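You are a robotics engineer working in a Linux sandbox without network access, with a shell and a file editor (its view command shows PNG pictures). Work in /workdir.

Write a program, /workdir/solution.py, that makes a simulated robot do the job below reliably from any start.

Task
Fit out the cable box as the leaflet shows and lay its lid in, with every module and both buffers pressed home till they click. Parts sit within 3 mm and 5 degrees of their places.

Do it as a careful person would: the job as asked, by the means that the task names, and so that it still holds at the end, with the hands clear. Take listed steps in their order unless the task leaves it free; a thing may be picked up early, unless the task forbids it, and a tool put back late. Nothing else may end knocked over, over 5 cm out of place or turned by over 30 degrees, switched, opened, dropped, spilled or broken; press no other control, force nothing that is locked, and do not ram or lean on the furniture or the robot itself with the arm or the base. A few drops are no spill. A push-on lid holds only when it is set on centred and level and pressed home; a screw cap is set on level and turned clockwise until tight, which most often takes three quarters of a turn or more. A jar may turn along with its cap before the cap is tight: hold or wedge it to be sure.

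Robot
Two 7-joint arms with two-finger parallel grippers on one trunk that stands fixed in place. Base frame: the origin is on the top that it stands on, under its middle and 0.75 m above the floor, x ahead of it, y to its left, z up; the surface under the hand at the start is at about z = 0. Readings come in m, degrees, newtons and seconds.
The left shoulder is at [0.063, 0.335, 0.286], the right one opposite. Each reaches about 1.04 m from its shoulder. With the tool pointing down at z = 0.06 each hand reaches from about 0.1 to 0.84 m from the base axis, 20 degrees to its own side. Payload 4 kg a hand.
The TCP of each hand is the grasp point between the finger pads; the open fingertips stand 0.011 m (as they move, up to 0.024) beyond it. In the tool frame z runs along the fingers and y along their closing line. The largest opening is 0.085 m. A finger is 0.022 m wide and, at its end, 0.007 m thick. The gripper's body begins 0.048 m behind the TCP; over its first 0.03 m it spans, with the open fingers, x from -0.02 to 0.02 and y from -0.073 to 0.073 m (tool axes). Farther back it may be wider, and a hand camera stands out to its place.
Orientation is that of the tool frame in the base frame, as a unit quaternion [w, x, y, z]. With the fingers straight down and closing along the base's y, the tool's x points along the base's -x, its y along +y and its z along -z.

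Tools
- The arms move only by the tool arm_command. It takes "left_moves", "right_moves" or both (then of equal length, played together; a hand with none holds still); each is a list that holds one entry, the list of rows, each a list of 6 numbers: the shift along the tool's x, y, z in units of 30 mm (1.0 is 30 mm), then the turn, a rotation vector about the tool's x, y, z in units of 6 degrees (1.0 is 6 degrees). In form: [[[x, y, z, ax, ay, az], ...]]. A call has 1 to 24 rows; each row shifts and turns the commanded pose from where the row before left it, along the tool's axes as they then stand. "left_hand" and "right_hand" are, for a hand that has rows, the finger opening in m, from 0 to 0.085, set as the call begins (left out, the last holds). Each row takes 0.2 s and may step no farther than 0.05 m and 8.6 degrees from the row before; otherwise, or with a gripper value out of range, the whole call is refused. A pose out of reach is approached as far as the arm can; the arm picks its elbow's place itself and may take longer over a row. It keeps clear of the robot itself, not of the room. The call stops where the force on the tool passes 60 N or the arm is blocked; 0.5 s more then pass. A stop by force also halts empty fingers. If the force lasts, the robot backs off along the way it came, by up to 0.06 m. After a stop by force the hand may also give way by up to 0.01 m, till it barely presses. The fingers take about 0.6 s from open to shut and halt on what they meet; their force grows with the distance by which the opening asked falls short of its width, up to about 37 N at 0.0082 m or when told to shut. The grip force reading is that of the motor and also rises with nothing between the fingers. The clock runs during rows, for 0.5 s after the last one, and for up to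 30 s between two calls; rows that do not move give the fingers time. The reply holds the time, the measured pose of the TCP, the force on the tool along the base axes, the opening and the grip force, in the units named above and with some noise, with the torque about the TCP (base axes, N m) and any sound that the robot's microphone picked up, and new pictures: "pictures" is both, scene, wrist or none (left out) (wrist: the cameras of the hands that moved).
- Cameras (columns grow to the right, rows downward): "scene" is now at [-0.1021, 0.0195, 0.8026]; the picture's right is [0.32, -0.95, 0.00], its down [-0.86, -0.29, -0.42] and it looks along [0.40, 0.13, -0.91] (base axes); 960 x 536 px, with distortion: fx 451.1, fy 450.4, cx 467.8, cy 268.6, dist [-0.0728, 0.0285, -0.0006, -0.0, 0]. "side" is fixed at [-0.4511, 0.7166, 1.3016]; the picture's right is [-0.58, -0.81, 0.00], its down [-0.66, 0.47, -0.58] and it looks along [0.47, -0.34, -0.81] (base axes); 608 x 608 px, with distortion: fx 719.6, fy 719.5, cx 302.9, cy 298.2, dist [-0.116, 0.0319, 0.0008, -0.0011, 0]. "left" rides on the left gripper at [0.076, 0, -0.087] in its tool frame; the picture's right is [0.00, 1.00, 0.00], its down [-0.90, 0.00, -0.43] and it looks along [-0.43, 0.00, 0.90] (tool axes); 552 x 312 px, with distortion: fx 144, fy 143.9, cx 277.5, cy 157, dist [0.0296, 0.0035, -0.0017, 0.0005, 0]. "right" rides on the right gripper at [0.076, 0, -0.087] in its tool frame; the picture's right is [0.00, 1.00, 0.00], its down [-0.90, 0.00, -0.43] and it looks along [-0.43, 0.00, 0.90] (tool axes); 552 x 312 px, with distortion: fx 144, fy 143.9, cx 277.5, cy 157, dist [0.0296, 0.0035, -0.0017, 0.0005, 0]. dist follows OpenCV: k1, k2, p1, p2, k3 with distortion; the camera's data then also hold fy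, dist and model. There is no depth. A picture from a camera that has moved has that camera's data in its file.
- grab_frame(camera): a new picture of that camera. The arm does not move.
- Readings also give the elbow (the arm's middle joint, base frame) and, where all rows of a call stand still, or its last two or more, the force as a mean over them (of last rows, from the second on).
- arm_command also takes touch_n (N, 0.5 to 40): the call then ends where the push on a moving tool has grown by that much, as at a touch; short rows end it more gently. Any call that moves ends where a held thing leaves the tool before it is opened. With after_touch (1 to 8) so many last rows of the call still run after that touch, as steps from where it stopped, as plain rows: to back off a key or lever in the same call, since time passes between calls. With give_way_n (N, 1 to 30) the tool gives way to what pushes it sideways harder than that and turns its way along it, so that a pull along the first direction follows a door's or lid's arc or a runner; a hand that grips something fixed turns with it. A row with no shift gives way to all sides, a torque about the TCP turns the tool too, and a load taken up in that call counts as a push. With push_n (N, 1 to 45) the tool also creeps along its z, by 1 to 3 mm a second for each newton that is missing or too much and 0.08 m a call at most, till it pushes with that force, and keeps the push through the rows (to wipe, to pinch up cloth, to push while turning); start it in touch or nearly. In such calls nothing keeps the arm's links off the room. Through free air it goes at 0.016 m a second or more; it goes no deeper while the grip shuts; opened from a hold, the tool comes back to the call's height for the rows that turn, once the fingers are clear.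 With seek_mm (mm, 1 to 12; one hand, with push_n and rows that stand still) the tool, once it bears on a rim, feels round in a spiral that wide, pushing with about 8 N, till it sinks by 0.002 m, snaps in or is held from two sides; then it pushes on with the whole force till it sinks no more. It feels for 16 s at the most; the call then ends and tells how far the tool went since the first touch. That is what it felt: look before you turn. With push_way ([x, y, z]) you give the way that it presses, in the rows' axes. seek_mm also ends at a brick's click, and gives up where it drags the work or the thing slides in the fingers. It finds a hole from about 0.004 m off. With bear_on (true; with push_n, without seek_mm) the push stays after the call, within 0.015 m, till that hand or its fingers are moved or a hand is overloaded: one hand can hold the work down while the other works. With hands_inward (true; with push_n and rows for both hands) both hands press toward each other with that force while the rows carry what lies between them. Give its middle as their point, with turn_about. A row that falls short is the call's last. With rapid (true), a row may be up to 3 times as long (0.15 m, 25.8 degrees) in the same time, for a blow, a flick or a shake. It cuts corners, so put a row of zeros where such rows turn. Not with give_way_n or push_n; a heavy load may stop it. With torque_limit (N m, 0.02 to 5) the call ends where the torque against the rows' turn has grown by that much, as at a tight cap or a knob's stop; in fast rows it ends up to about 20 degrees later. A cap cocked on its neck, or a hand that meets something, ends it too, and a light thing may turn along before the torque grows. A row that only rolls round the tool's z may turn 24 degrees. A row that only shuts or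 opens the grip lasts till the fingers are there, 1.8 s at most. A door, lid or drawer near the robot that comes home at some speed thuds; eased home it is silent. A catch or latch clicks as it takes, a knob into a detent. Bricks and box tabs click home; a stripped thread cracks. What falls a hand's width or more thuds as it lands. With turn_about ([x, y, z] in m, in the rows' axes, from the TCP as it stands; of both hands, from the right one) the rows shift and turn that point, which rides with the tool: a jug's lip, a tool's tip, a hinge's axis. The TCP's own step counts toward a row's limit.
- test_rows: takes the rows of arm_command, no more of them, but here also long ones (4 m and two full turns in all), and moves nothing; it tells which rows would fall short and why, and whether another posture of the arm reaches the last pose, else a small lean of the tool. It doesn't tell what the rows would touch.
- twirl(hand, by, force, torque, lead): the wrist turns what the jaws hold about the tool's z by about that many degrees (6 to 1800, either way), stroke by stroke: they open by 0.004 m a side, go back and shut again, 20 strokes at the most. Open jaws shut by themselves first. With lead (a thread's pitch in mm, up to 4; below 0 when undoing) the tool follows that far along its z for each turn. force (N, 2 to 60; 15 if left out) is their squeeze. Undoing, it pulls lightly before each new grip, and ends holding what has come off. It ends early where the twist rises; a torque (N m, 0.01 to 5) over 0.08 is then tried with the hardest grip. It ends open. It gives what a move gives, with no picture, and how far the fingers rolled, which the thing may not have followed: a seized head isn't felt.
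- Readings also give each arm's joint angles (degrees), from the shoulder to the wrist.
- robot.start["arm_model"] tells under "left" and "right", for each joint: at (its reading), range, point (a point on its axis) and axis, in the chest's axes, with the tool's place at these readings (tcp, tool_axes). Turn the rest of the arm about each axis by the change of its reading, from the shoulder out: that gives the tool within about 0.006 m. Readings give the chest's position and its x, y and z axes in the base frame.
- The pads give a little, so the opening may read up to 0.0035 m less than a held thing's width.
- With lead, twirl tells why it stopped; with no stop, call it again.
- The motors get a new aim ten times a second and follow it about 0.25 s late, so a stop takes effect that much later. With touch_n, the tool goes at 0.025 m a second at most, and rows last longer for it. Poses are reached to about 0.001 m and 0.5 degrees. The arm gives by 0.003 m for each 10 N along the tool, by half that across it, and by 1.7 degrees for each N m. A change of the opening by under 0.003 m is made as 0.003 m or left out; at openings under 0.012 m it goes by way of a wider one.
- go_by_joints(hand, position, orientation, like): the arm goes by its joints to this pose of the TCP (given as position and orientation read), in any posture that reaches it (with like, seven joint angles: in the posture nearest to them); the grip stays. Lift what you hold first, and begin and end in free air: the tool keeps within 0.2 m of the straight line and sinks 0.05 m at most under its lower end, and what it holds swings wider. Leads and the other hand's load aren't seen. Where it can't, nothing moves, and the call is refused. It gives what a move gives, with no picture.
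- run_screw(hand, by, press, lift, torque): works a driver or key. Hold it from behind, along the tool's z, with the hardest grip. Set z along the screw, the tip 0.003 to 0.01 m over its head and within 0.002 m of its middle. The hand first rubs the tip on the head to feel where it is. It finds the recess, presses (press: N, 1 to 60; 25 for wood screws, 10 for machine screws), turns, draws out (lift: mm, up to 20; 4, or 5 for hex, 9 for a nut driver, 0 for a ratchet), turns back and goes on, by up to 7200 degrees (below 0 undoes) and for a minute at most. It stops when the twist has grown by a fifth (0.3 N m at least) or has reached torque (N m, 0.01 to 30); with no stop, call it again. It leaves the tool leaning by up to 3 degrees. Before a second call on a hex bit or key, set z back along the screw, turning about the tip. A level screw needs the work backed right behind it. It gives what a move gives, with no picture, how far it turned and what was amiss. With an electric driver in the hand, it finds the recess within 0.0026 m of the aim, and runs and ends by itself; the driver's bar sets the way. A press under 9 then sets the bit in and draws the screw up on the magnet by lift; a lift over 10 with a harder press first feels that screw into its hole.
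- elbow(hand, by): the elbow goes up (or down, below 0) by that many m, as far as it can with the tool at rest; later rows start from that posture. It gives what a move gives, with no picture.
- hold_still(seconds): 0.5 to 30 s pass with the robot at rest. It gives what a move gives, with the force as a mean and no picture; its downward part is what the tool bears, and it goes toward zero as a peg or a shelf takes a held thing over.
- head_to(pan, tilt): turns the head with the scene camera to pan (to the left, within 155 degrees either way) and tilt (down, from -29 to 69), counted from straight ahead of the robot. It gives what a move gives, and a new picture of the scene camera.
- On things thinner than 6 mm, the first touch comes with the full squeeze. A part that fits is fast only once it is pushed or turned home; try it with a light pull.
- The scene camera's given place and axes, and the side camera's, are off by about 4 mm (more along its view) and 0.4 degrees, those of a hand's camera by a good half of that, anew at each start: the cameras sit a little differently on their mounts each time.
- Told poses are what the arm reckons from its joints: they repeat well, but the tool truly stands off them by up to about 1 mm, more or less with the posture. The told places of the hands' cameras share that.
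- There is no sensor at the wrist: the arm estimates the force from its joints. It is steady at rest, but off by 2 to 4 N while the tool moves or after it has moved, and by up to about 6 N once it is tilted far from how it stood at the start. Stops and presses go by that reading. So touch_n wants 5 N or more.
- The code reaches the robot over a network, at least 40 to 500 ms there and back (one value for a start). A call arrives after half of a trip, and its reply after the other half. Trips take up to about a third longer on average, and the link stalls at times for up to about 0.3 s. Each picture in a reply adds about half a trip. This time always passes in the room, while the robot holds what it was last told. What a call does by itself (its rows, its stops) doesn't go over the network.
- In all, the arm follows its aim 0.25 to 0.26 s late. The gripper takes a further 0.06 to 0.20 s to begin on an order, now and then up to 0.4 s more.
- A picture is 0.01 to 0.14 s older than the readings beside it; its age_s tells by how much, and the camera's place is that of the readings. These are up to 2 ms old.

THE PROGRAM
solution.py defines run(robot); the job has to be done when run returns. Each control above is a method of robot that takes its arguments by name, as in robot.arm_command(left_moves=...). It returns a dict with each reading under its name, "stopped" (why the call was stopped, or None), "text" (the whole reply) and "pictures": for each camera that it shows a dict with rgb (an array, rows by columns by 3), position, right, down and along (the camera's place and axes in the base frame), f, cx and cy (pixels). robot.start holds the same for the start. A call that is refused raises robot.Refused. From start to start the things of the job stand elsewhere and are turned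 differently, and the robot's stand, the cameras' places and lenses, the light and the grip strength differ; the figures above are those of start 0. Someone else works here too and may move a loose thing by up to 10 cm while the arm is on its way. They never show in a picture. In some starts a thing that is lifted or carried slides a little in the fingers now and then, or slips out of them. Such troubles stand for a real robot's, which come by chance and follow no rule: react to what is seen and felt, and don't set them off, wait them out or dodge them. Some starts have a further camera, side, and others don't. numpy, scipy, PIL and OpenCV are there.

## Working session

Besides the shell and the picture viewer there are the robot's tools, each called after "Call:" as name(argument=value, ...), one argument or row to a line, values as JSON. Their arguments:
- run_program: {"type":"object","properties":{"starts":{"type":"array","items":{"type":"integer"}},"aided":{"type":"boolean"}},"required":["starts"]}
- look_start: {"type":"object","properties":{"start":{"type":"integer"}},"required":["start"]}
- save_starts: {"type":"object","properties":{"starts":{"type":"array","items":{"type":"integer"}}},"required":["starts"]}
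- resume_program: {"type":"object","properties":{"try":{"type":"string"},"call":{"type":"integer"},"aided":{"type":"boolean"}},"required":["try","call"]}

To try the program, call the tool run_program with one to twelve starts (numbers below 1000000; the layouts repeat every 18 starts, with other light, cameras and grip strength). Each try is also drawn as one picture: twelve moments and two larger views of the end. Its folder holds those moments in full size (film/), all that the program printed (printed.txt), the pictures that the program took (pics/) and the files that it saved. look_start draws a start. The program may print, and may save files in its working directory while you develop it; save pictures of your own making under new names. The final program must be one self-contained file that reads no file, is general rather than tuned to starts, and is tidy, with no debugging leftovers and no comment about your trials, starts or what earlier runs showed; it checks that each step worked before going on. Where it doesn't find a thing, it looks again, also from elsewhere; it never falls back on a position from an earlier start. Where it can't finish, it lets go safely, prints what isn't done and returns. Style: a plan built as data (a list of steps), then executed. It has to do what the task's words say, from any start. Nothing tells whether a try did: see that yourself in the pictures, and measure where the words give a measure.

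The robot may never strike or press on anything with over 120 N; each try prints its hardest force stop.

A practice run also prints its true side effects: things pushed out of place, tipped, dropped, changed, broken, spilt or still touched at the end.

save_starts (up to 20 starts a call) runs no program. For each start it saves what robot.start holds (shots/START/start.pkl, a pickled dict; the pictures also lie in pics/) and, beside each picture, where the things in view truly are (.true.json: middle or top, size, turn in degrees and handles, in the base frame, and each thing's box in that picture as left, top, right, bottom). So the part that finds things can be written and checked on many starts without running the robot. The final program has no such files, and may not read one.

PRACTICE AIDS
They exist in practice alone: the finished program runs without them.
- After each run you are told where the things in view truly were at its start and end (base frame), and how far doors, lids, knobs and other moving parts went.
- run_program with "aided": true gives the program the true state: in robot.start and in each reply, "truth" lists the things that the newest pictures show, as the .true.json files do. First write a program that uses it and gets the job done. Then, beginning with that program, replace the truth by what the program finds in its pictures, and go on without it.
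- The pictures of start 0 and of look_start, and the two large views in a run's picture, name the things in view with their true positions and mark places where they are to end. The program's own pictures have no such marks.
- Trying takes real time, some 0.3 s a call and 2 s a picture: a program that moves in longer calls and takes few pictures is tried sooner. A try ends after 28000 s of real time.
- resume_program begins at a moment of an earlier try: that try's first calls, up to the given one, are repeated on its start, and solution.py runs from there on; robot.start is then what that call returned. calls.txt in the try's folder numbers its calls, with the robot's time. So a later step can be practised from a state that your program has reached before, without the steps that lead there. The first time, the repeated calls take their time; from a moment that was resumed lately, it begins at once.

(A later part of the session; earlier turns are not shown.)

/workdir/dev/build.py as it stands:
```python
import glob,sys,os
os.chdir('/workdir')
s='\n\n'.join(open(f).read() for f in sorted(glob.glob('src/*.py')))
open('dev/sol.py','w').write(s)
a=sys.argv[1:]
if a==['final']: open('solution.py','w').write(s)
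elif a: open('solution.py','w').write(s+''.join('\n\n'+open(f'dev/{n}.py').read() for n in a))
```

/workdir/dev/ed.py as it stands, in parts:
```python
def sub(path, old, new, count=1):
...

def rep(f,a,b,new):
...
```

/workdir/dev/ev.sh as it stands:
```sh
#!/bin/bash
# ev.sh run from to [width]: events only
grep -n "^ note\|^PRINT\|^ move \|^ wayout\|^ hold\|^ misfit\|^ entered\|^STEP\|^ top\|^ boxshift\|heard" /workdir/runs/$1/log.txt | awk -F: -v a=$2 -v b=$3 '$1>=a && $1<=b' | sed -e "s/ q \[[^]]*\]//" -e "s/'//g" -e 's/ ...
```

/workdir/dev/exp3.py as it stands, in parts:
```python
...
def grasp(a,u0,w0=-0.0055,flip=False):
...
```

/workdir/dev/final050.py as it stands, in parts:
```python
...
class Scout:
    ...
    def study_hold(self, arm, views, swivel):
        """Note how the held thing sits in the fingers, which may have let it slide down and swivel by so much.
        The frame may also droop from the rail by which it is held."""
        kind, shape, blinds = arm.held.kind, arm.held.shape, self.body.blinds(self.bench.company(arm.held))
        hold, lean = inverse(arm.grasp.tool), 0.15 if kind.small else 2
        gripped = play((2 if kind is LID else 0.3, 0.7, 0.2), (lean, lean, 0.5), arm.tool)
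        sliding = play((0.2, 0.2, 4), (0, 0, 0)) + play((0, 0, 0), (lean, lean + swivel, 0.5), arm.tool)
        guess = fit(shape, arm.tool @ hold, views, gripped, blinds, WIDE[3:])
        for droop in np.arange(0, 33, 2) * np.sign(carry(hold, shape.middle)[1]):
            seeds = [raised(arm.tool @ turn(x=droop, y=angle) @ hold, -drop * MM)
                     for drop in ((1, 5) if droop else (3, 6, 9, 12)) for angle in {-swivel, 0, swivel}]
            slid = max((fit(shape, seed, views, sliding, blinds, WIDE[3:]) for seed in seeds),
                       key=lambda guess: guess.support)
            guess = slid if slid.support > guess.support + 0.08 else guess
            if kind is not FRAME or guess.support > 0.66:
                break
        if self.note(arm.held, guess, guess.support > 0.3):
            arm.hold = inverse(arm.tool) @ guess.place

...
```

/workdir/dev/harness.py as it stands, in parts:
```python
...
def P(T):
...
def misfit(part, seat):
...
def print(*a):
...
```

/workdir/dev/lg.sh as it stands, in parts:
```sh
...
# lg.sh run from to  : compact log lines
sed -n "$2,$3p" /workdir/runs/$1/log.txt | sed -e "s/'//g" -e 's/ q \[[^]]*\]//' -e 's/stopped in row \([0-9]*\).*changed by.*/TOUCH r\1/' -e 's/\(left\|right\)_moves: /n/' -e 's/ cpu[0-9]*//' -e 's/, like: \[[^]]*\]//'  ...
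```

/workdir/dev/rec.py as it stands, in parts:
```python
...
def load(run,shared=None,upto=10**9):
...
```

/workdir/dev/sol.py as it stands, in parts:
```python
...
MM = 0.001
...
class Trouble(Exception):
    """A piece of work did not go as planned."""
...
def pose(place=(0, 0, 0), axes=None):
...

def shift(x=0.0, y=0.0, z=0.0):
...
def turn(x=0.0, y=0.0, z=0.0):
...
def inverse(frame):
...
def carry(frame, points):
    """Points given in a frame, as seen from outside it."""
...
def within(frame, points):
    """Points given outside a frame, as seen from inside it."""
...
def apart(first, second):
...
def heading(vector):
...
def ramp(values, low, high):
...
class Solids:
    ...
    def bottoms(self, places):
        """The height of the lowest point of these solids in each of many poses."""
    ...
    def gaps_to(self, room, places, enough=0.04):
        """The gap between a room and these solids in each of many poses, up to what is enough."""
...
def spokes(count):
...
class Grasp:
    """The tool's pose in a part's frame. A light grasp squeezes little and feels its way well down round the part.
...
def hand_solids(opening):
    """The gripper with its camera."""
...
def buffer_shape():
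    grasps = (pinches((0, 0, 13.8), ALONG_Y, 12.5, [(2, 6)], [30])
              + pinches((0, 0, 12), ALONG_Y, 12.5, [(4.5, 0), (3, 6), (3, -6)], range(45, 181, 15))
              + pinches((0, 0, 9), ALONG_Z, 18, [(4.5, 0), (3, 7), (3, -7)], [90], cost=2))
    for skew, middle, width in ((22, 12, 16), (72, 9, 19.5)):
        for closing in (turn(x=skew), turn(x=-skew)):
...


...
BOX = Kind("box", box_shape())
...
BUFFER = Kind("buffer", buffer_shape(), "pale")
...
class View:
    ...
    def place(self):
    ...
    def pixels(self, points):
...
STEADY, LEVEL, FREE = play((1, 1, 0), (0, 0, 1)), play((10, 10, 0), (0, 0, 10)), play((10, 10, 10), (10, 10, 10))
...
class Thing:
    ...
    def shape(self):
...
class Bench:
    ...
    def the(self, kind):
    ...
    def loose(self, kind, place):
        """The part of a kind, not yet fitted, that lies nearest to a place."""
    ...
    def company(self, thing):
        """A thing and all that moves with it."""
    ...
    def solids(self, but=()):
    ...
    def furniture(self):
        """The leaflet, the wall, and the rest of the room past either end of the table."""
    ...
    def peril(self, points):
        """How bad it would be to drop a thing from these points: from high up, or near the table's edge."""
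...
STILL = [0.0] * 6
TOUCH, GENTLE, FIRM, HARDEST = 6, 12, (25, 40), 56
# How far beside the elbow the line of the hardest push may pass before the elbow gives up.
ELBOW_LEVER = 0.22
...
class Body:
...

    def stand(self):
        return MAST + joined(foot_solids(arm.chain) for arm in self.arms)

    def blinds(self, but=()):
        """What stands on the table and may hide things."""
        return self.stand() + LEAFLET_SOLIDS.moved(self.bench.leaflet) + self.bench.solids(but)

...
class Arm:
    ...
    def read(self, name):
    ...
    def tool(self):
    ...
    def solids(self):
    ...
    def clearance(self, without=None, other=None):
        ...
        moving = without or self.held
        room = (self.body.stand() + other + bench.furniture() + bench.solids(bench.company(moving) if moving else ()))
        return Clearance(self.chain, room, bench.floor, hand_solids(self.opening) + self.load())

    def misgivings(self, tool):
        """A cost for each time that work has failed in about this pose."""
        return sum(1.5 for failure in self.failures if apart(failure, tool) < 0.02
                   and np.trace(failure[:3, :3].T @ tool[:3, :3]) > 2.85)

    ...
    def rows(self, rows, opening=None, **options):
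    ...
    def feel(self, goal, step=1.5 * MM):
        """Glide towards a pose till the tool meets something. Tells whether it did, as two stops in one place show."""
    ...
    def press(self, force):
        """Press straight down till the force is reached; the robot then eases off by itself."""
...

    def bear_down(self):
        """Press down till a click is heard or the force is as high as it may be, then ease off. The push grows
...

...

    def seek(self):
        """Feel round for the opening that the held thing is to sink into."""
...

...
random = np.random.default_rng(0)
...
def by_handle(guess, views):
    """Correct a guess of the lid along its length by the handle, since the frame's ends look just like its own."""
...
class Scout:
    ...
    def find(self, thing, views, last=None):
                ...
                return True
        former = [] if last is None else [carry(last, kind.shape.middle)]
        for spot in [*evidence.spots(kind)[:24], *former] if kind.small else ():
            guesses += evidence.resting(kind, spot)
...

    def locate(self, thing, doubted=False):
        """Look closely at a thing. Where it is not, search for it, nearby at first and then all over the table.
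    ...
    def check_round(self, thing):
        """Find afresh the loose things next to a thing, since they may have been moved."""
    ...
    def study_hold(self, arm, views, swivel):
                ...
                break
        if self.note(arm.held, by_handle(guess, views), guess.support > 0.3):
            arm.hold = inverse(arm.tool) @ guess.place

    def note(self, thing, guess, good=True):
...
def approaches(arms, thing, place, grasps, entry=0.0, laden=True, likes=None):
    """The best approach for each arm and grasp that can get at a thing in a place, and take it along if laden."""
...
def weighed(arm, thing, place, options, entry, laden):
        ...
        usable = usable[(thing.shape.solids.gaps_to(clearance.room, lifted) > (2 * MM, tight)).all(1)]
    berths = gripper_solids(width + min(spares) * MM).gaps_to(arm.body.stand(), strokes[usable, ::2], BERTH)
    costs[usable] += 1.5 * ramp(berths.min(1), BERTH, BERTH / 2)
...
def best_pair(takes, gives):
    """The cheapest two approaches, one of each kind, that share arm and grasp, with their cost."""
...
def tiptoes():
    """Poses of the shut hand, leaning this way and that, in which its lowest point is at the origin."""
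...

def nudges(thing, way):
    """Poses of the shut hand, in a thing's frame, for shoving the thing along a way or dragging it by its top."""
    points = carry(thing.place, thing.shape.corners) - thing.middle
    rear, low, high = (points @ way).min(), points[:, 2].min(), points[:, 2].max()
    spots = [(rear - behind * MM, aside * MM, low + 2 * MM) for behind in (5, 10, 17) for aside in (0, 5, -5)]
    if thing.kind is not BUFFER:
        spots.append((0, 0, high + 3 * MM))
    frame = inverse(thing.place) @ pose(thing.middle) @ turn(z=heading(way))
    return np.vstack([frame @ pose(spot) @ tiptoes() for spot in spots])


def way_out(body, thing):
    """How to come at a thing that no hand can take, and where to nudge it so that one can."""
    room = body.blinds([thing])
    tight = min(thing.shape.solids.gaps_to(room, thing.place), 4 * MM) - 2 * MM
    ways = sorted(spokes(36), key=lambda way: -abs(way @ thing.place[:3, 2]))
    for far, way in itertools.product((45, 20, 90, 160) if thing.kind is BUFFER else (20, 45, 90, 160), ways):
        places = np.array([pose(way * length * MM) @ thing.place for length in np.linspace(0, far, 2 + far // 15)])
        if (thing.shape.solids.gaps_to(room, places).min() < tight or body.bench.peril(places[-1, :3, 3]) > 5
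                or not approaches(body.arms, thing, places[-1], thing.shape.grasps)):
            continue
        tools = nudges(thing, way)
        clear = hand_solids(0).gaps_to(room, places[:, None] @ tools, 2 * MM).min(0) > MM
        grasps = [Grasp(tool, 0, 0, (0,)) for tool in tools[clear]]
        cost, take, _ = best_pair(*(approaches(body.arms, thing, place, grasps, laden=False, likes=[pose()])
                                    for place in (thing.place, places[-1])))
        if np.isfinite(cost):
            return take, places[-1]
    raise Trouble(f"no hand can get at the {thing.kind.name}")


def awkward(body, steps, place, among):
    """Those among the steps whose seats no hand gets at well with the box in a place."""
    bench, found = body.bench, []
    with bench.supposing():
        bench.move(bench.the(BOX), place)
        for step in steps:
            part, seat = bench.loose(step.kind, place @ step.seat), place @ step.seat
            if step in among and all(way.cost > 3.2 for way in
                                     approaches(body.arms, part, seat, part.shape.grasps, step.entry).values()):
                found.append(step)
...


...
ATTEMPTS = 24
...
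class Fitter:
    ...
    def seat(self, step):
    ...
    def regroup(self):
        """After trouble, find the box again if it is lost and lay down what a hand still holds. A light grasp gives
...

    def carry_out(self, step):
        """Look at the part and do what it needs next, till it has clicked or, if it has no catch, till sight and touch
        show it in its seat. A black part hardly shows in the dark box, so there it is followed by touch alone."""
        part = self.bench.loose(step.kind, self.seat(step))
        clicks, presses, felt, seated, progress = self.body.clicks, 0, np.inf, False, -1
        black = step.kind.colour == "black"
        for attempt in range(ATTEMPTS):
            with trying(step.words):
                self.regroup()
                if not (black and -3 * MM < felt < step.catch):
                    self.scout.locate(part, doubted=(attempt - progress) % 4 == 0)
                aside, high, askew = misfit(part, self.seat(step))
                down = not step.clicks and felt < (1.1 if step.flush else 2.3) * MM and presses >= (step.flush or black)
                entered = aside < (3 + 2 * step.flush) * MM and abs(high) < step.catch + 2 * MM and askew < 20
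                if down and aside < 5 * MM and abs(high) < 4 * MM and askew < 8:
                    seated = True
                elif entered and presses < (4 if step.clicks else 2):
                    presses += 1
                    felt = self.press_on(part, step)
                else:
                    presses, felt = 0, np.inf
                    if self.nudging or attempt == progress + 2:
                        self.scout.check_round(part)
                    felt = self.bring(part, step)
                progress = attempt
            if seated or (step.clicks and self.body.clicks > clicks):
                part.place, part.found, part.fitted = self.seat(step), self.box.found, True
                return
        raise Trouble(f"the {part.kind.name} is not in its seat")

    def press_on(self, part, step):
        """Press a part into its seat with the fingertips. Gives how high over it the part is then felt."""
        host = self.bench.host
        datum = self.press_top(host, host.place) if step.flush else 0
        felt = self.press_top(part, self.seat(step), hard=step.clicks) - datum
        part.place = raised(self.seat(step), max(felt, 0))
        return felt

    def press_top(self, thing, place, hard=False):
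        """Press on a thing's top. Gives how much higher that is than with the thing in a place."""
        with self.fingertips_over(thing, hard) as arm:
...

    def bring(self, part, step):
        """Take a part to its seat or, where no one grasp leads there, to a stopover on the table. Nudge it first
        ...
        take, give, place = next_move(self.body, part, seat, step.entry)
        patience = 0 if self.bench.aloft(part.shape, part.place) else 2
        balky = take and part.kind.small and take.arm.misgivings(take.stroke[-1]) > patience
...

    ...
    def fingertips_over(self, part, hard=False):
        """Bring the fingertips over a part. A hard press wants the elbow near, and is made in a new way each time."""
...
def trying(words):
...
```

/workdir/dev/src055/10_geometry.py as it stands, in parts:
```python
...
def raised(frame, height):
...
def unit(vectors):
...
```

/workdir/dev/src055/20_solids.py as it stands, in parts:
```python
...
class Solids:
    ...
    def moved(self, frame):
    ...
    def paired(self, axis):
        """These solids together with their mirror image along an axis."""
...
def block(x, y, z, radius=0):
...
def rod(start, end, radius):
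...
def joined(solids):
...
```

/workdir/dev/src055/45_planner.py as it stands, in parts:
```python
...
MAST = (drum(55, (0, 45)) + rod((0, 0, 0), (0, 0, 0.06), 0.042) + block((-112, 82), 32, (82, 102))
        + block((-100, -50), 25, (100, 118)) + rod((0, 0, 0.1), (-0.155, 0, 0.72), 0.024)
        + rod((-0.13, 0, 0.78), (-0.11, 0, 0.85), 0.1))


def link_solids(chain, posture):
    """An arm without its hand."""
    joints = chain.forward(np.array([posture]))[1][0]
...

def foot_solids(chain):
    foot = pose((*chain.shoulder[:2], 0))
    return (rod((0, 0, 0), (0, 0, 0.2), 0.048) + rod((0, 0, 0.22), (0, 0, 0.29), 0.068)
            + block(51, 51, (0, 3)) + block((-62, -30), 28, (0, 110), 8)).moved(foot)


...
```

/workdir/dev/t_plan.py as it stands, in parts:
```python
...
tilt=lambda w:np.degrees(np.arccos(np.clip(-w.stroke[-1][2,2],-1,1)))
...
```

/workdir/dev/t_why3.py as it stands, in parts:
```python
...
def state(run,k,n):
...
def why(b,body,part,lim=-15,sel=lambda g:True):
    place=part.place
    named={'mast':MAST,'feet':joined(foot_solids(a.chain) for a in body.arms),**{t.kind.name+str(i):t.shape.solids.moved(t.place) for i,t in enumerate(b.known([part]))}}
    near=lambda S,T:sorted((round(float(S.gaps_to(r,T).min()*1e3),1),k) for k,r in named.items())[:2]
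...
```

```bash
cd /workdir && dev/ev.sh 056_start159 1555 1730 120; sed -n '/^def by_handle/,/^def \|^class /p' src/*.py; sed -n '1588,1601p' runs/056_start159/log.txt | grep "arm {" | sed -e "s/ cpu[0-9]* //" -e "s/'//g" -e "s/ q \[[^]]*\]//" | cut -c1-130; cd dev; OMP_NUM_THREADS=1 python - <<'EOF'
from rec import *
from scipy.optimize import least_squares
vs=load('056_start161',upto=150)
d={v.number:v for v in vs}
at=np.array([[0.11,-0.28,0]])
obs={79:(193,215),80:(173,210),121:(218,177),143:(160,205)}
def res(p,keys): return np.concatenate([d[n].pixels(p[None]/1e3-(0,0,.1))[0]-(d[n].pixels(at)[0]-40+np.array(obs[n])/5) for n in keys])
r=least_squares(res,at[0]*1e3+(0,0,100),args=([79,80],),diff_step=1e-3); print(r.x-(0,0,100),r.fun)
EOF
```

```text
1557: note lid (300.7 -196.2 66.7 -223.6 0.4) sup 0.91 n331 ok
1558: hold [-0.3  0.2 -0.1] [-0.3  0.4  0.1]
1559: note frame (293.6 -203.2 39.4 -43.2 0.0) sup 0.81 n397 ok
1564: entered True [-0.3  0.4 -0.1]
1568: misfit lid aside 0.5 high -0.1 askew 0.2
1575: note lid (300.2 -193.9 58.9 -43.2 1.4) sup 0.93 n363 score 0.67 ok
1576: note frame (293.5 -203.0 39.4 -43.3 0.0) sup 0.87 n534 ok
1577: misfit lid aside 2.0 high 1.5 askew 1.4
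1587: top frame -0.2
1601: top lid -0.2
1608: note lid (302.0 -195.3 62.7 -43.2 5.9) sup 0.90 n337 score 0.66 ok
1609: note frame (293.8 -202.9 39.4 -43.3 0.0) sup 0.92 n529 ok
1610: misfit lid aside 2.2 high 5.3 askew 5.9
1611: move lid left SEAT take 0.7 (304.1 -192.8 95.2 -223.2 5.9) op27 give 0.7 (300.7 -195.6 90.0 -223.3 0.0) op27 0.4s
1617: note lid (302.4 -194.8 62.7 -43.3 5.9) sup 0.71 n145 ok
1632: note lid (300.8 -198.3 127.0 -43.1 1.9) sup 0.76 n331 ok
1633: hold [1.3 2.2 0.4] [ 1.7 -0.6  0.1]
1634: note frame (293.7 -202.9 39.4 -43.2 0.0) sup 0.81 n267 ok
1642: note lid (282.0 -174.8 67.4 -43.2 5.1) sup 0.79 n372 ok
1643: hold [-26.2   0.5  -0.2] [ 6.9 -0.7  0. ]
1644: note frame (293.3 -202.5 39.4 -43.4 0.0) sup 0.80 n371 ok
1656: entered False [-0.1 -0.4 15.3]
1663: note lid (317.2 -212.5 67.8 -43.6 3.5) sup 0.82 n308 ok
1664: hold [-2.  -0.6  5.1] [ 3.8  0.2 -0. ]
1665: note frame (292.8 -202.8 39.4 -43.5 0.0) sup 0.83 n396 ok
1673: note lid (300.2 -195.0 67.7 -43.6 1.0) sup 0.85 n336 ok
1674: hold [-2.  -0.2  4.6] [ 4.7 -0.2  0.1]
1675: note frame (292.9 -202.7 39.4 -43.5 0.0) sup 0.82 n401 ok
1683: entered True [-0.5  0.1 -0. ]
1687: misfit lid aside 0.3 high -0.0 askew 1.1
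1694: note lid (300.1 -196.3 57.4 -42.6 0.0) sup 0.73 n340 score 0.52 ok
1695: note frame (293.3 -202.9 39.4 -43.4 0.0) sup 0.88 n543 ok
1696: misfit lid aside 0.7 high 0.0 askew 0.8
1706: top frame -0.2
1716: top lid 0.0
1723: note lid (301.1 -196.0 59.0 -42.9 0.2) sup 0.83 n303 score 0.60 ok
1724: note frame (293.9 -203.4 39.4 -43.3 0.0) sup 0.89 n546 ok
1725: misfit lid aside 0.4 high 1.7 askew 0.4
1726:PRINT Done: lay the lid into the frame.
def by_handle(guess, views):
    """Correct a guess of the lid along its length by the handle, since the frame's ends look just like its own."""
    shape, place = guess.shape, guess.place
    if shape is LID.shape:
        handle = Shape(shape.solids, shape.edges[np.linalg.norm(shape.edges[:, 0, :2], axis=1) < 40 * MM])
        freedom = play((1, 0.5, 0.5), (0, 0, 0), place)
        found = max((fit(handle, place @ shift(x * MM, 0, 0), views, freedom, guess.blinds, FINE)
                     for x in range(-44, 45, 2)), key=lambda other: other.support)
        if found.support > 0.55 and apart(found.place, place) > 3 * MM:
            guess.place = found.place
    return guess


def strewn(shape, place, scatter, blinds, table):
   c1129 t2468arm {left_moves: 1, left_hand: 0.0} (150.4 237.8 1276.5 | yaw 63.6 tilt 28.2) F [-1.6, -0.6, -0.8] w0.0   
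   c1135 t2482arm {left_moves: 14, touch_n: 6} (300.9 -193.7 108.7 | yaw -223.4 tilt 1.5) F [-0.4, -0.8, -1.2] w0.0   
   c1136 t2485arm {left_moves: 17, touch_n: 6} (301.3 -193.6 99.2 | yaw -223.4 tilt 1.5) F [-0.7, -0.4, 0.3] w0.0  stopped in row 
   c1137 t2487arm {left_moves: 11, touch_n: 6} (300.4 -194.0 99.3 | yaw -223.4 tilt 1.5) F [-0.2, -2.2, 0.2] w0.0  stopped in row 
   c1138 t2489arm {left_moves: 11, touch_n: 6} (300.6 -194.1 99.3 | yaw -223.4 tilt 1.5) F [-1.0, -0.7, -0.4] w0.0  stopped in row
   c1139 t2492arm {left_moves: 24, touch_n: 12} (300.5 -194.0 99.3 | yaw -223.4 tilt 1.5) F [-0.6, 0.5, -0.3] w0.0  stopped in row
   c1140 t2494arm {left_moves: 3} (300.5 -193.3 114.6 | yaw -223.4 tilt 1.6) F [0.3, 0.4, -0.9] w0.0   
   c1141 t2495arm {left_moves: 6} (300.7 -193.2 174.6 | yaw -223.0 tilt 1.1) F [0.3, -1.1, -2.0] w0.0   
[ 115.06922253 -281.03233147   -1.02360709] [ 0.10957947  0.18095398  0.00317993 -0.23434448]
```

```bash
cd /workdir && sed -n 1,32p src/40_chain.py; for r in runs/056_start1*; do grep -A400 "^STEP lay the lid" $r/log.txt | grep "^ hold\|^ misfit" | awk '{printf "%s ", ($1=="hold") ? $2 $3 : "m" $4 "/" $6 "/" $8}'; echo; done | cut -c1-200
```

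```text
# ---------------------------------------------------------------- arm kinematics

class Chain:
    """Forward and inverse kinematics of one arm, for many postures at once."""

    def __init__(self, model, chest):
        self.limits = np.array(model["range"], float)
        self.points = carry(chest, model["point"])
        self.axes = unit(np.array(model["axis"]) @ chest[:3, :3].T)
        self.tool = chest @ pose(model["tcp"], Rotation.from_matrix(np.transpose(model["tool_axes"])).as_matrix())
        tools, points, axes = self.forward(-np.array([model["at"]]))
        self.tool, self.points, self.axes = tools[0], points[0], axes[0]
        self.signs = np.sign(self.axes[np.arange(7), [2, 1, 2, 1, 2, 1, 2]])
        self.shoulder = np.append(self.points[0, :2], self.points[1, 2])
        self.upper, self.fore = np.diff(self.points[[1, 3, 5], 2])
        self.hand = self.tool[2, 3] - self.points[5, 2]

    def forward(self, postures):
        """Tool poses, joint places and joint axes for rows of joint angles."""
        count = len(postures)
        axes, place = np.tile(np.eye(3), (count, 1, 1)), np.zeros((count, 3))
        joints, ways = [], []
        for point, axis, angles in zip(self.points, self.axes, np.radians(postures).T):
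            joints.append(axes @ point + place)
            ways.append(axes @ axis)
            axes = axes @ spins(axis, angles)
            place = joints[-1] - axes @ point
        moved = np.tile(np.eye(4), (count, 1, 1))
        moved[:, :3, :3], moved[:, :3, 3] = axes, place
        return moved @ self.tool, np.stack(joints, 1), np.stack(ways, 1)

    def solve(self, tools, swivel=0.0, bend=1):
[-0.10.4 [-0.30.2 m0.5/-0.1/0.2 m2.0/1.5/1.4 m2.2/5.3/5.9 [1.32.2 [-26.20.5 [-2.-0.6 [-2.-0.2 m0.3/-0.0/1.1 m0.7/0.0/0.8 m0.4/1.7/0.4 
[0.5 [0.7 m0.7/0.3/0.3 m0.4/-0.0/0.1 m0.6/0.3/0.0 

[0.9 [1.1 m1.5/0.3/0.1 m0.6/1.0/1.4 m2.3/4.8/5.5 m1.1/-0.8/1.4 
[0. [-0.7-0.1 m0.8/0.7/0.1 m0.5/0.0/0.0 m0.6/0.1/0.1 
[0.1 [0.1 m0.1/0.5/0.4 m1.6/-0.0/0.2 m0.7/-0.0/0.2 
[0.3 [0.2 m0.5/0.6/0.3 m1.6/-0.2/0.4 m1.0/0.1/0.1 
[-0.10.7 [-0.60.6 m0.9/0.6/0.3 m1.6/3.3/1.1 m5.1/5.6/0.6 [1.20.4 [-2.40.7 m0.0/1.2/0.4 m3.0/4.4/0.6 m3.2/5.1/0.4 m5.6/4.7/0.6 [-4.60.6 [-4.50.5 m1.0/0.2/0.5 m2.7/3.6/0.5 m2.3/2.9/0.8 
[-0.10.2 [-0.10.5 m0.4/0.6/0.2 m1.0/1.0/1.1 m1.8/-0.0/0.2 
[-0.50.1 [-0.40. m0.3/0.2/0.4 m0.3/0.0/0.3 m0.2/0.0/0.2 
[0.1 [0.3 m0.8/0.5/0.3 m1.8/-0.0/0.1 m1.3/-0.0/0.1 
[0.4 [0.4 m0.7/0.4/0.1 m1.5/-0.0/0.1 m0.6/-0.0/0.1 
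```

```bash
cd /workdir/dev && cat ed.py && python - <<'EOF'
from ed import sub
sub('45','''    foot = pose((*chain.shoulder[:2], 0))
    return (rod((0, 0, 0), (0, 0, 0.2), 0.048) + rod((0, 0, 0.22), (0, 0, 0.29), 0.068)
            + block(51, 51, (0, 3)) + block((-62, -30), 28, (0, 110), 8)).moved(foot)
''','''@@''')
sub('45','''def foot_solids(chain):
@@

''','')
sub('45','''        + rod((-0.13, 0, 0.78), (-0.11, 0, 0.85), 0.1))
''','''        + rod((-0.13, 0, 0.78), (-0.11, 0, 0.85), 0.1))
FEET = (rod((0, 0, 0), (0, 0, 0.2), 0.048) + rod((0, 0, 0.22), (0, 0, 0.29), 0.068) + block(52, 52, (-5, 0))
        + block((-65, -30), 30, (0, 110), 8)).moved(shift(0.063, 0.335, 0)).paired("y")
STAND = MAST + FEET
''')
sub('55','''    def stand(self):
        return MAST + joined(foot_solids(arm.chain) for arm in self.arms)

''','')
sub('25','((22, 12, 16), (72, 9, 19.5))','((22, 12, 16), (45, 11, 19), (72, 9, 19.5))')
EOF
cd .. && sed -i 's/arm\.body\.stand()/STAND/; s/self\.body\.stand()/STAND/; s/self\.stand()/STAND/' src/*.py && grep -n "STAND\b" src/*.py | cut -c1-170; sed -n '/def paired/,/^    def /p' src/20_solids.py; sed -n 12,24p src/45_planner.py; sed -i "s/joined(foot_solids(a.chain) for a in body.arms)/FEET/" dev/t_*.py; python dev/build.py; cd dev;  OMP_NUM_THREADS=1 python - <<'EOF' 2>&1 | cut -c1-200
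from t_why3 import *
b,body=state('056_start161',8,17)
part=min([t for t in b.things if t.kind is BUFFER],key=lambda t:t.place[0,3]); p0=part.place; rng=np.random.default_rng(1)
for i in range(10):
    m=np.array([.097,-.268,p0[2,3]])+np.append(rng.normal(0,.0012,2),0)
    part.place=pose(m)@turn(z=rng.uniform(-182,-162))@turn(y=90)@shift(0,0,-.009)
    ws=sorted(approaches(body.arms,part,part.place,part.shape.grasps).values(),key=lambda w:w.cost)
    print(P(part.place),len(ws),['%s %.1f w%.1f t%.0f'%(w.arm.name[0],w.cost,w.grasp.width*1e3,tilt(w)) for w in ws[:3]])
b,body=state('056_start164',9,2)
part=[t for t in b.things if t.kind is BUFFER and not t.fitted][0]; part.found=True
for x,y,a in ((239.3,-279.8,-265.8),(274.1,-297.6,-251.1),(300.6,-317.7,-255.1),(316.8,-333.7,-247.2)):
    part.place=pose((x/1e3,y/1e3,.006))@turn(z=a)@turn(y=90)
    ws=sorted(approaches(body.arms,part,part.place,part.shape.grasps).values(),key=lambda w:w.cost)
    print(within(b.the(BOX).place,part.middle)[1]*1e3,len(ws),['%s %.1f w%.1f t%.0f'%(w.arm.name[0],w.cost,w.grasp.width*1e3,tilt(w)) for w in ws[:3]])
EOF
```

```text
def sub(path, old, new, count=1):
    import glob
    path=glob.glob('/workdir/src/'+path+'*')[0] if path[0].isdigit() else '/workdir/'+path
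    s=open(path).read()
    assert s.count(old)>=1, (path, old)
    assert count!=1 or s.count(old)==1, ('many',path, old)
    open(path,'w').write(s.replace(old,new))

def rep(f,a,b,new):
    import glob; p=glob.glob(f'/workdir/src/{f}*')[0]; s=open(p).read()
    i=s.index(a); j=s.index(b,i) if b else len(s); open(p,'w').write(s[:i]+new+s[j:])
src/45_planner.py:13:STAND = MAST + FEET
src/55_arm.py:36:        return STAND + LEAFLET_SOLIDS.moved(self.bench.leaflet) + self.bench.solids(but)
src/55_arm.py:43:        robot = STAND + joined(arm.solids() for arm in self.arms)
src/55_arm.py:97:        room = (STAND + other + bench.furniture() + bench.solids(bench.company(moving) if moving else ()))
src/70_grasps.py:60:    berths = gripper_solids(width + min(spares) * MM).gaps_to(STAND, strokes[usable, ::2], BERTH)
    def paired(self, axis):
        """These solids together with their mirror image along an axis."""
        flip = np.diag(np.where(np.arange(4) == "xyz".index(axis), -1.0, 1.0))
        return self + Solids((flip @ place @ flip, half, radius) for place, half, radius in self.parts)

    def gaps(self, points):
        + block((-65, -30), 30, (0, 110), 8)).moved(shift(0.063, 0.335, 0)).paired("y")
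STAND = MAST + FEET


def link_solids(chain, posture):
    """An arm without its hand."""
    joints = chain.forward(np.array([posture]))[1][0]
    return rod(chain.shoulder, joints[3], 0.06) + rod(joints[3], joints[5], 0.055)


class Clearance:
    """Tells how near one arm, with what it holds, comes to the room, and finds ways through it."""

(106.4 -266.9 1.3 | yaw -179.1 tilt 90.0) 2 ['l 6.4 w19.5 t30', 'r 10.2 w19.0 t45']
(104.4 -265.9 1.3 | yaw -173.5 tilt 90.0) 3 ['l 5.1 w18.0 t45', 'l 6.8 w19.5 t30', 'r 6.9 w18.0 t45']
(105.2 -265.9 1.3 | yaw -171.0 tilt 90.0) 1 ['l 6.7 w19.5 t30']
(106.2 -266.6 1.3 | yaw -171.2 tilt 90.0) 1 ['l 6.8 w19.5 t30']
(105.1 -267.6 1.3 | yaw -175.9 tilt 90.0) 0 []
(106.7 -267.0 1.3 | yaw -173.9 tilt 90.0) 3 ['l 5.4 w18.0 t45', 'l 6.7 w19.5 t30', 'r 7.3 w18.0 t45']
(104.8 -266.3 1.3 | yaw -167.0 tilt 90.0) 0 []
(105.2 -263.7 1.3 | yaw -162.4 tilt 90.0) 1 ['l 5.3 w18.0 t30']
(102.6 -268.9 1.3 | yaw -171.2 tilt 90.0) 0 []
(105.1 -265.1 1.3 | yaw -162.6 tilt 90.0) 1 ['l 5.8 w18.0 t30']
-84.46662445719221 2 ['l 3.5 w19.0 t0', 'l 4.1 w19.0 t0']
-77.81123357796852 0 []
-75.89986838728674 0 []
-78.9695584942162 0 []
```

```bash
cd /workdir/dev && python - <<'EOF'
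from ed import sub, rep
rep('70','def nudges(thing, way):','def awkward(','''def nudges(thing, way):
    """Poses of the shut hand, in a thing's frame, for shoving the thing along a way or dragging it by its top."""
    points = carry(thing.place, thing.shape.corners) - thing.middle
    rear, low, high = (points @ way).min(), points[:, 2].min(), points[:, 2].max()
    spots = [(rear - behind * MM, aside * MM, low + 2 * MM) for behind in (5, 10, 17) for aside in (0, 5, -5)]
    if thing.kind is not BUFFER:
        spots.append((0, 0, high + 3 * MM))
    frame = inverse(thing.place) @ pose(thing.middle) @ turn(z=heading(way))
    return np.vstack([frame @ pose(spot) @ tiptoes() for spot in spots])


def glancing(shape, way, across, tools):
    """For each pose of the shut hand, by what share a shove along a way would send a shape across it instead."""
    def gaps(moves):
        return shape.solids.gaps_to(hand_solids(0), np.linalg.inv(np.array([pose(move) for move in moves]) @ tools))

    ahead = np.zeros((len(tools), 3))
    for _ in range(4):
        ahead += np.outer(gaps(ahead) - 2 * MM, way)
    return np.abs(gaps(ahead + across * 3 * MM) - gaps(ahead - across * 3 * MM)) / (6 * MM)


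def way_out(body, thing):
    """How to come at a thing that no hand can take, and where to nudge it so that one can."""
    room, axes, found = body.blinds([thing]), thing.place[:3, :3], []
    tight = min(thing.shape.solids.gaps_to(room, thing.place), 4 * MM) - 2 * MM
    ways = sorted(spokes(36), key=lambda way: -abs(way @ axes[:, 2]))
    for far, way in itertools.product((45, 20, 90, 160) if thing.kind is BUFFER else (20, 45, 90, 160), ways):
        places = np.array([pose(way * length * MM) @ thing.place for length in np.linspace(0, far, 2 + far // 15)])
        if (thing.shape.solids.gaps_to(room, places).min() < tight or body.bench.peril(places[-1, :3, 3]) > 5
                or not approaches(body.arms, thing, places[-1], thing.shape.grasps)):
            continue
        tools = nudges(thing, way)
        tools = tools[hand_solids(0).gaps_to(room, places[:, None] @ tools, 2 * MM).min(0) > MM]
        slants = np.zeros(len(tools))
        if thing.kind is BUFFER and len(tools):
            slants = glancing(thing.shape, way @ axes, np.cross(way, (0, 0, 1)) @ axes, tools)
        grasps = [Grasp(tool, 0, 12 * slant, (0,)) for tool, slant in zip(tools, slants)]
        cost, take, _ = best_pair(*(approaches(body.arms, thing, place, grasps, laden=False, likes=[pose()])
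                                    for place in (thing.place, places[-1])))
        found += [(cost, take, places[-1])] if take else []
        if any(cost < 7 + len(found) / 2 for cost, _, _ in found):
            break
    if not found:
        raise Trouble(f"no hand can get at the {thing.kind.name}")
    return min(found, key=lambda entry: entry[0])[1:]


''')
sub('55','''        return sum(1.5 for failure in self.failures if apart(failure, tool) < 0.02
                   and np.trace(failure[:3, :3].T @ tool[:3, :3]) > 2.85)''','''        return sum(1.5 * ramp(np.trace(failure[:3, :3].T @ tool[:3, :3]), 2.3, 2.85)
                   for failure in self.failures if apart(failure, tool) < 0.02)''')
sub('55','room = (STAND + other + bench.furniture() + bench.solids(bench.company(moving) if moving else ()))','room = STAND + other + bench.furniture() + bench.solids(bench.company(moving) if moving else ())')
sub('75','patience = 0 if','patience = 1 if')
sub('64','''        former = [] if last is None else [carry(last, kind.shape.middle)]
''','''        former = [] if last is None else carry(last, kind.shape.middle) + np.vstack([(0, 0, 0), spokes(6)]) * 25 * MM
''')
sub('64','if self.note(arm.held, by_handle(guess, views), guess.support > 0.3):','if self.note(arm.held, guess, guess.support > 0.3):')
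EOF
cd .. && python dev/build.py; cd dev; cat > t_out.py <<'EOF'
from t_why3 import *
def show(body,part):
    t0=time.time()
    try: w,pl=way_out(body,part)
    except Trouble as e: print(e); return
    d=(pl-part.place)[:3,3]; T=w.stroke[-1]; f=turn(z=heading(d))[:3,:3]
    print('%.0fs %s cost %.1f slant %.2f far %.0f head %.0f  tool z in way frame %s y %s'%(time.time()-t0,w.arm.name,w.cost,w.grasp.cost/12,np.linalg.norm(d)*1e3,heading(d),(T[:3,2]@f).round(2),(T[:3,1]@f).round(2)))
b,body=state('056_start161',8,17)
part=min([t for t in b.things if t.kind is BUFFER],key=lambda t:t.place[0,3])
for x,y,a in ((105.4,-264.9,-170.6),(115.6,-277.5,-195),(125.8,-283.7,-192.6)):
    part.place=pose((x/1e3,y/1e3,.0013))@turn(z=a)@turn(y=90); print(len(approaches(body.arms,part,part.place,part.shape.grasps)),end=' '); show(body,part)
b,body=state('056_start164',9,2)
part=[t for t in b.things if t.kind is BUFFER and not t.fitted][0]; part.found=True
for x,y,a in ((274.1,-297.6,-251.1),(300.6,-317.7,-255.1),(316.8,-333.7,-247.2)):
    part.place=pose((x/1e3,y/1e3,.006))@turn(z=a)@turn(y=90); show(body,part)
EOF
OMP_NUM_THREADS=1 python t_out.py 2>&1 | cut -c1-200
```

```text
1 2s left cost 3.4 slant 0.01 far 45 head 10  tool z in way frame [-0.5   0.   -0.87] y [-0.87  0.    0.5 ]
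0 3s left cost 2.5 slant 0.00 far 45 head 170  tool z in way frame [ 0.71  0.   -0.71] y [0.71 0.   0.71]
0 4s left cost 3.7 slant 0.08 far 45 head -20  tool z in way frame [-0.5  -0.22 -0.84] y [ 0.87 -0.13 -0.48]
76s right cost 4.4 slant 0.35 far 160 head -40  tool z in way frame [-0.5   0.61 -0.61] y [ 0.   -0.71 -0.71]
61s right cost 4.6 slant 0.35 far 90 head -50  tool z in way frame [-0.5   0.61 -0.61] y [ 0.   -0.71 -0.71]
8s right cost 3.9 slant 0.20 far 45 head 150  tool z in way frame [ 0.26 -0.68 -0.68] y [0.97 0.18 0.18]
```

```bash
cd /workdir && grep -H "passed its limit at \([7-9][0-9]\|1[0-9][0-9]\) N" runs/0[2-9]*/log.txt | sed -e "s/ cpu[0-9]* //" -e "s/'//g" -e "s/ q \[[^]]*\]//" -e 's/stopped in.*limit/limit/' -e 's/(the readings.*//' -e 's/runs.//' -e 's/.log.txt://' | cut -c1-200; cd dev; python - <<'EOF'
from ed import sub, rep
rep('55','    def bear_down(self):','    def seek(self):','''    def bear_down(self, hardest):
        """Press down, with a force at most, till a click is heard, then ease off. To keep the part from jamming, the
        push gives way sideways while it grows, as far as the elbow allows, and at its height sways to all sides."""
        def row(way):
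            return np.append(way @ self.tool[:3, :3] / (30 * MM), STILL[3:]).tolist()

        clicks, slack, ways, sways = self.body.clicks, self.read("ft_force"), [], list(SWAYS)
        while self.body.clicks <= clicks and len(ways) < 50 and sways:
            force = self.read("ft_force") - slack
            lever = np.linalg.norm(np.cross(self.read("position") - self.read("elbow"), unit(force)))
            if force[2] < hardest - 2 and len(sways) == len(SWAYS):
                ways.append(np.append(force[:2] / 4 * (lever < ELBOW_LEVER), min(force[2] / 6 - 6, -1.6)) * MM)
            else:
                ways.append(sways.pop(0) + (0, 0, max((force[2] - hardest) / 3, -1.6) * MM))
            if self.rows([row(ways[-1])])["stopped"]:
                return
        self.rows([row(-np.sum(ways, 0) / 5)] * 5)

''')
sub('55','''TOUCH, GENTLE, FIRM, HARDEST = 6, 12, (25, 40), 56
''','''# A part that snaps home is struck with over twice the push, so the hardest push is only just more than a catch takes.
TOUCH, GENTLE, FIRM, HARDEST = 6, 12, (25, 40), 47
SWAYS = np.diff(np.tile(spokes(8), (3, 1)) * np.linspace(1, 4.5, 24)[:, None] * MM, axis=0, prepend=0)
''')
rep('75','    def carry_out(self, step):','    def bring(self, part, step):','''    def carry_out(self, step):
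        """Look at the part and do what it needs next, till it has clicked or, if it has no catch, till it is seen or
        felt in its seat. There a black part hardly shows, nor does a flush one, so these are followed by touch."""
        part = self.bench.loose(step.kind, self.seat(step))
        clicks, presses, felt, seated, progress = self.body.clicks, 0, np.inf, False, -1
        by_touch = step.flush or step.kind.colour == "black"
        for attempt in range(ATTEMPTS):
            with trying(step.words):
                self.regroup()
                if not (by_touch and -3 * MM < felt < step.catch):
                    self.scout.locate(part, doubted=(attempt - progress) % 4 == 0)
                aside, high, askew = misfit(part, self.seat(step))
                down = not step.clicks and -3 * MM < felt < (1.1 if step.flush else 2.3) * MM and presses >= by_touch
                entered = aside < (3 + 2 * step.flush) * MM and abs(high) < step.catch + (2 + 2 * step.flush) * MM
                if down and aside < 5 * MM and abs(high) < 4 * MM and askew < 8:
                    seated = True
                elif entered and askew < 20 and presses < (4 if step.clicks else 2):
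                    presses += 1
                    felt = self.press_on(part, step, HARDEST - 4 + presses)
                else:
                    presses, felt = 0, np.inf
                    if self.nudging or attempt == progress + 2:
                        self.scout.check_round(part)
                    felt = self.bring(part, step)
                progress = attempt
            if seated or (step.clicks and self.body.clicks > clicks):
                part.place, part.found, part.fitted = self.seat(step), self.box.found, True
                return
        raise Trouble(f"the {part.kind.name} is not in its seat")

    def press_on(self, part, step, hardest):
        """Press a part into its seat with the fingertips. Gives how high over it the part is then felt."""
        host = self.bench.host
        datum = self.press_top(host, host.place) if step.flush else 0
        felt = self.press_top(part, self.seat(step), hardest * step.clicks) - datum
        part.place = raised(self.seat(step), max(felt, 0))
        return felt

    def press_top(self, thing, place, hardest=0):
        """Press on a thing's top. Gives how much higher that is than with the thing in a place."""
        with self.fingertips_over(thing, hard=hardest > 0) as arm:
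            if arm.feel(raised(arm.tool, -25 * MM)):
                if hardest:
                    arm.bear_down(hardest)
                arm.press(GENTLE)
            return hand_solids(arm.opening).bottoms(arm.tool) - carry(place, thing.shape.corners)[:, 2].max()

''')
EOF
cd ..; awk 'length>120' src/*.py; grep -n "def spokes" -A4 src/10_geometry.py; cat dev/x_one.py dev/x_two.py; grep -n "press_top\|bear_down\|press_on" dev/harness.py; grep -h "^ top frame\|^ top lid\|^ top grommet" runs/04[49]*/log.txt runs/056*/log.txt | sort | uniq -c | awk '{printf "%s %s x%s; ", $3,$4,$1}'; for r in runs/04[49]* runs/056*; do grep -A200 "^STEP set the frame" $r/log.txt | grep -m1 "^ entered True" | sed 's/.* \([-0-9.]*\) *\]/\1/'; done | tr '\n' ' '
```

```text
025_start57   c283 t857arm {left_moves: 23} (227.1 -146.3 28.9 | yaw -228.7 tilt 1.2) F [-2.5, 2.4, 7.2] w87.6 [heard: snap] limit at 72 N 
037_start88   c158 t435arm {left_moves: 23} (311.6 81.7 64.6 | yaw -189.4 tilt 1.9) F [-1.2, 0.0, 4.1] w0.0 [heard: snap] limit at 74 N 
037_start89   c227 t673arm {left_moves: 23} (250.9 -164.4 59.9 | yaw -218.1 tilt 0.9) F [0.9, 2.1, 1.5] w0.0 [heard: snap] limit at 117 N 
037_start89   c279 t780arm {left_moves: 23} (296.4 -195.2 59.6 | yaw -216.8 tilt 0.7) F [1.2, 2.0, 1.0] w0.0 [heard: snap] limit at 74 N 
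037_start97   c190 t476arm {left_moves: 23} (248.3 -134.9 63.2 | yaw -227.3 tilt 0.6) F [-0.8, 2.7, 1.1] w0.0 [heard: snap] limit at 76 N 
037_start97   c296 t710arm {left_moves: 23} (323.8 -215.1 62.9 | yaw -226.7 tilt 0.1) F [0.2, 2.4, 1.8] w0.0 [heard: snap] limit at 70 N 
056_start159   c660 t1371arm {right_moves: 1} (335.5 -236.8 63.7 | yaw -133.6 tilt 13.3) F [-0.9, 1.8, 4.0] w0.0 [heard: snap] limit at 123 N 
056_start164   c171 t549arm {right_moves: 1} (243.5 -155.2 67.2 | yaw -129.4 tilt 13.9) F [0.1, -0.8, 4.3] w22.5 [heard: snap] limit at 86 N 
056_start164   c252 t693arm {right_moves: 1} (327.3 -222.5 66.8 | yaw -129.6 tilt 13.8) F [-0.1, -0.4, 4.1] w0.0 [heard: snap] limit at 74 N 
del PLAN[1:]
del PLAN[2:]
77:_ptop = Fitter.press_top
80:Fitter.press_top = _topped
frame -0.0 x1; frame -0.1 x2; frame -0.2 x6; frame -0.3 x8; frame -0.4 x3; frame -0.6 x1; frame 0.0 x3; frame 0.1 x7; frame 0.2 x3; frame 0.3 x2; frame 0.4 x1; grommet -0.0 x4; grommet -0.1 x8; grommet -0.2 x7; grommet -0.3 x16; grommet -0.4 x9; grommet -0.5 x5; grommet -0.6 x9; grommet -0.8 x2; grommet 0.0 x7; grommet 0.1 x2; grommet 0.3 x1; lid -0.0 x2; lid -0.1 x5; lid -0.2 x6; lid -0.3 x4; lid -0.4 x2; lid -0.6 x2; lid -0.8 x1; lid -1.0 x1; lid 0.0 x4; lid 0.1 x6; lid 0.2 x1; lid 0.3 x2; lid 0.4 x1; -0.3 0.1 0.6 -1.1 -1.4  -0.9 -0.4 -0.9 0.1 0.5 0.3 0.3 0.7 -0.3 -0.5 0.6 -0.2 -1.3 0.6 -0.1 0.7 1.6 -0.1 0.1 -0.6 0.2 0.6 -1.1 0.4 -0.4 0.3 0.1 0.2 
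```

```bash
cd /workdir/dev; python - <<'EOF'
from ed import sub, rep
rep('55','    def bear_down(self, hardest):','    def seek(self):','''    def bear_down(self):
        """Press down harder and harder till a click is heard, then ease off. To keep the part from jamming, the push
        sways to all sides and is otherwise kept straight, as far as the elbow allows."""
        def row(way):
            return np.append(way @ self.tool[:3, :3] / (30 * MM), STILL[3:]).tolist()

        clicks, slack, ways = self.body.clicks, self.read("ft_force"), []
        for last, push in zip(PUSHES, PUSHES[1:]):
            force = self.read("ft_force") - slack
            line = unit(force - (*last[:2], 0))
            if np.linalg.norm(np.cross(self.read("position") - self.read("elbow"), line)) > ELBOW_LEVER:
                force[:2] = last[:2]
            ways.append(np.clip((force - push) / STIFFNESS, -4 * MM, 4 * MM))
            if self.rows([row(ways[-1])])["stopped"]:
                return
            if self.body.clicks > clicks:
                break
        self.rows([row(-np.sum(ways, 0) / 5)] * 5)

''')
rep('55','# A part that snaps home','# How far beside','''TOUCH, GENTLE, FIRM, STIFFNESS = 6, 12, (25, 40), 3500
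# The forces of a hard press in turn. A part that snaps home is struck over twice as hard, so they end at 47 N.
PUSHES = [spoke * np.interp(index, (0, 5, 35), (0, 4, 10)) + (0, 0, np.interp(index, (0, 4, 20, 35), (0, 30, 43, 47)))
          for index, spoke in enumerate(np.tile(spokes(6), (6, 1)))]
''')
sub('75','self.press_on(part, step, HARDEST - 4 + presses)','self.press_on(part, step)')
sub('75','def press_on(self, part, step, hardest):','def press_on(self, part, step):')
sub('75','self.seat(step), hardest * step.clicks) - datum','self.seat(step), hard=step.clicks) - datum')
sub('75','place, hardest=0):','place, hard=False):')
sub('75','fingertips_over(thing, hard=hardest > 0)','fingertips_over(thing, hard)')
sub('75','''                if hardest:
                    arm.bear_down(hardest)''','''                if hard:
                    arm.bear_down()''')
EOF
cd ..; awk 'length>120' src/*.py; grep -n "def spokes" -A4 src/*.py | cut -d- -f3-
echo "056_start159 0" > dev/resume.txt; echo "del PLAN[5:]" > dev/x_five.py; cat dev/build.py | head -30; python dev/build.py harness resume x_five
```

```text
src/25_shapes.py:24:def spokes(count):
    return spins(np.array([0, 0, 1]), np.arange(count) * 2 * np.pi / count)[:, :, 0]


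def ring(radius, z, x=0, y=0):
import glob,sys,os
os.chdir('/workdir')
s='\n\n'.join(open(f).read() for f in sorted(glob.glob('src/*.py')))
open('dev/sol.py','w').write(s)
a=sys.argv[1:]
if a==['final']: open('solution.py','w').write(s)
elif a: open('solution.py','w').write(s+''.join('\n\n'+open(f'dev/{n}.py').read() for n in a))
```

Call:
resume_program(
  try="056_start159",
  call=82,
)

```text
start 159: the program ran to its end; ended at 1016 s after 431 calls; force stops 1, the hardest at 152 N; side effects: none; picture: runs/057_start159/film.png
truly, at the start (base frame, m): cable box middle [0.293, -0.203, 0.025], turned -43.0 degrees; cord grommet middle [-0.096, -0.014, 0.011], turned 26.0 degrees; cord grommet middle [0.065, -0.122, 0.011], turned 123.0 degrees; flap frame middle [0.256, 0.064, 0.007], turned -44.0 degrees; flap lid middle [0.569, -0.216, 0.005], turned -39.0 degrees; switch module middle [0.436, -0.487, 0.013], turned 136.0 degrees; socket module middle [0.491, -0.555, 0.013], turned -151.0 degrees; socket module middle [0.246, -0.399, 0.013], turned 155.0 degrees; charger module middle [0.47, -0.409, 0.013], turned 173.0 degrees; data module middle [0.567, -0.473, 0.013], turned 91.0 degrees; lid buffer middle [0.234, -0.295, 0.003], turned 40.0 degrees; lid buffer middle [0.022, -0.233, 0.003], turned -27.0 degrees; cable box leaflet middle [0.537, 0.059, 0.129], turned -44.0 degrees
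truly, at the end (base frame, m): cable box middle [0.293, -0.203, 0.025], turned -43.0 degrees; cord grommet middle [-0.096, -0.014, 0.011], turned 26.0 degrees; cord grommet middle [0.065, -0.122, 0.011], turned 123.0 degrees; flap frame middle [0.256, 0.064, 0.007], turned -44.0 degrees; flap lid middle [0.569, -0.216, 0.005], turned -39.0 degrees; switch module middle [0.221, -0.119, 0.021], turned 137.0 degrees; socket module middle [0.302, -0.195, 0.021], turned 137.0 degrees; socket module middle [0.261, -0.157, 0.021], turned 137.0 degrees; charger module middle [0.342, -0.232, 0.021], turned 137.0 degrees; data module middle [0.382, -0.27, 0.021], turned 137.0 degrees; lid buffer middle [0.194, -0.237, 0.003], turned -67.0 degrees; lid buffer middle [0.022, -0.233, 0.003], turned -27.0 degrees
```

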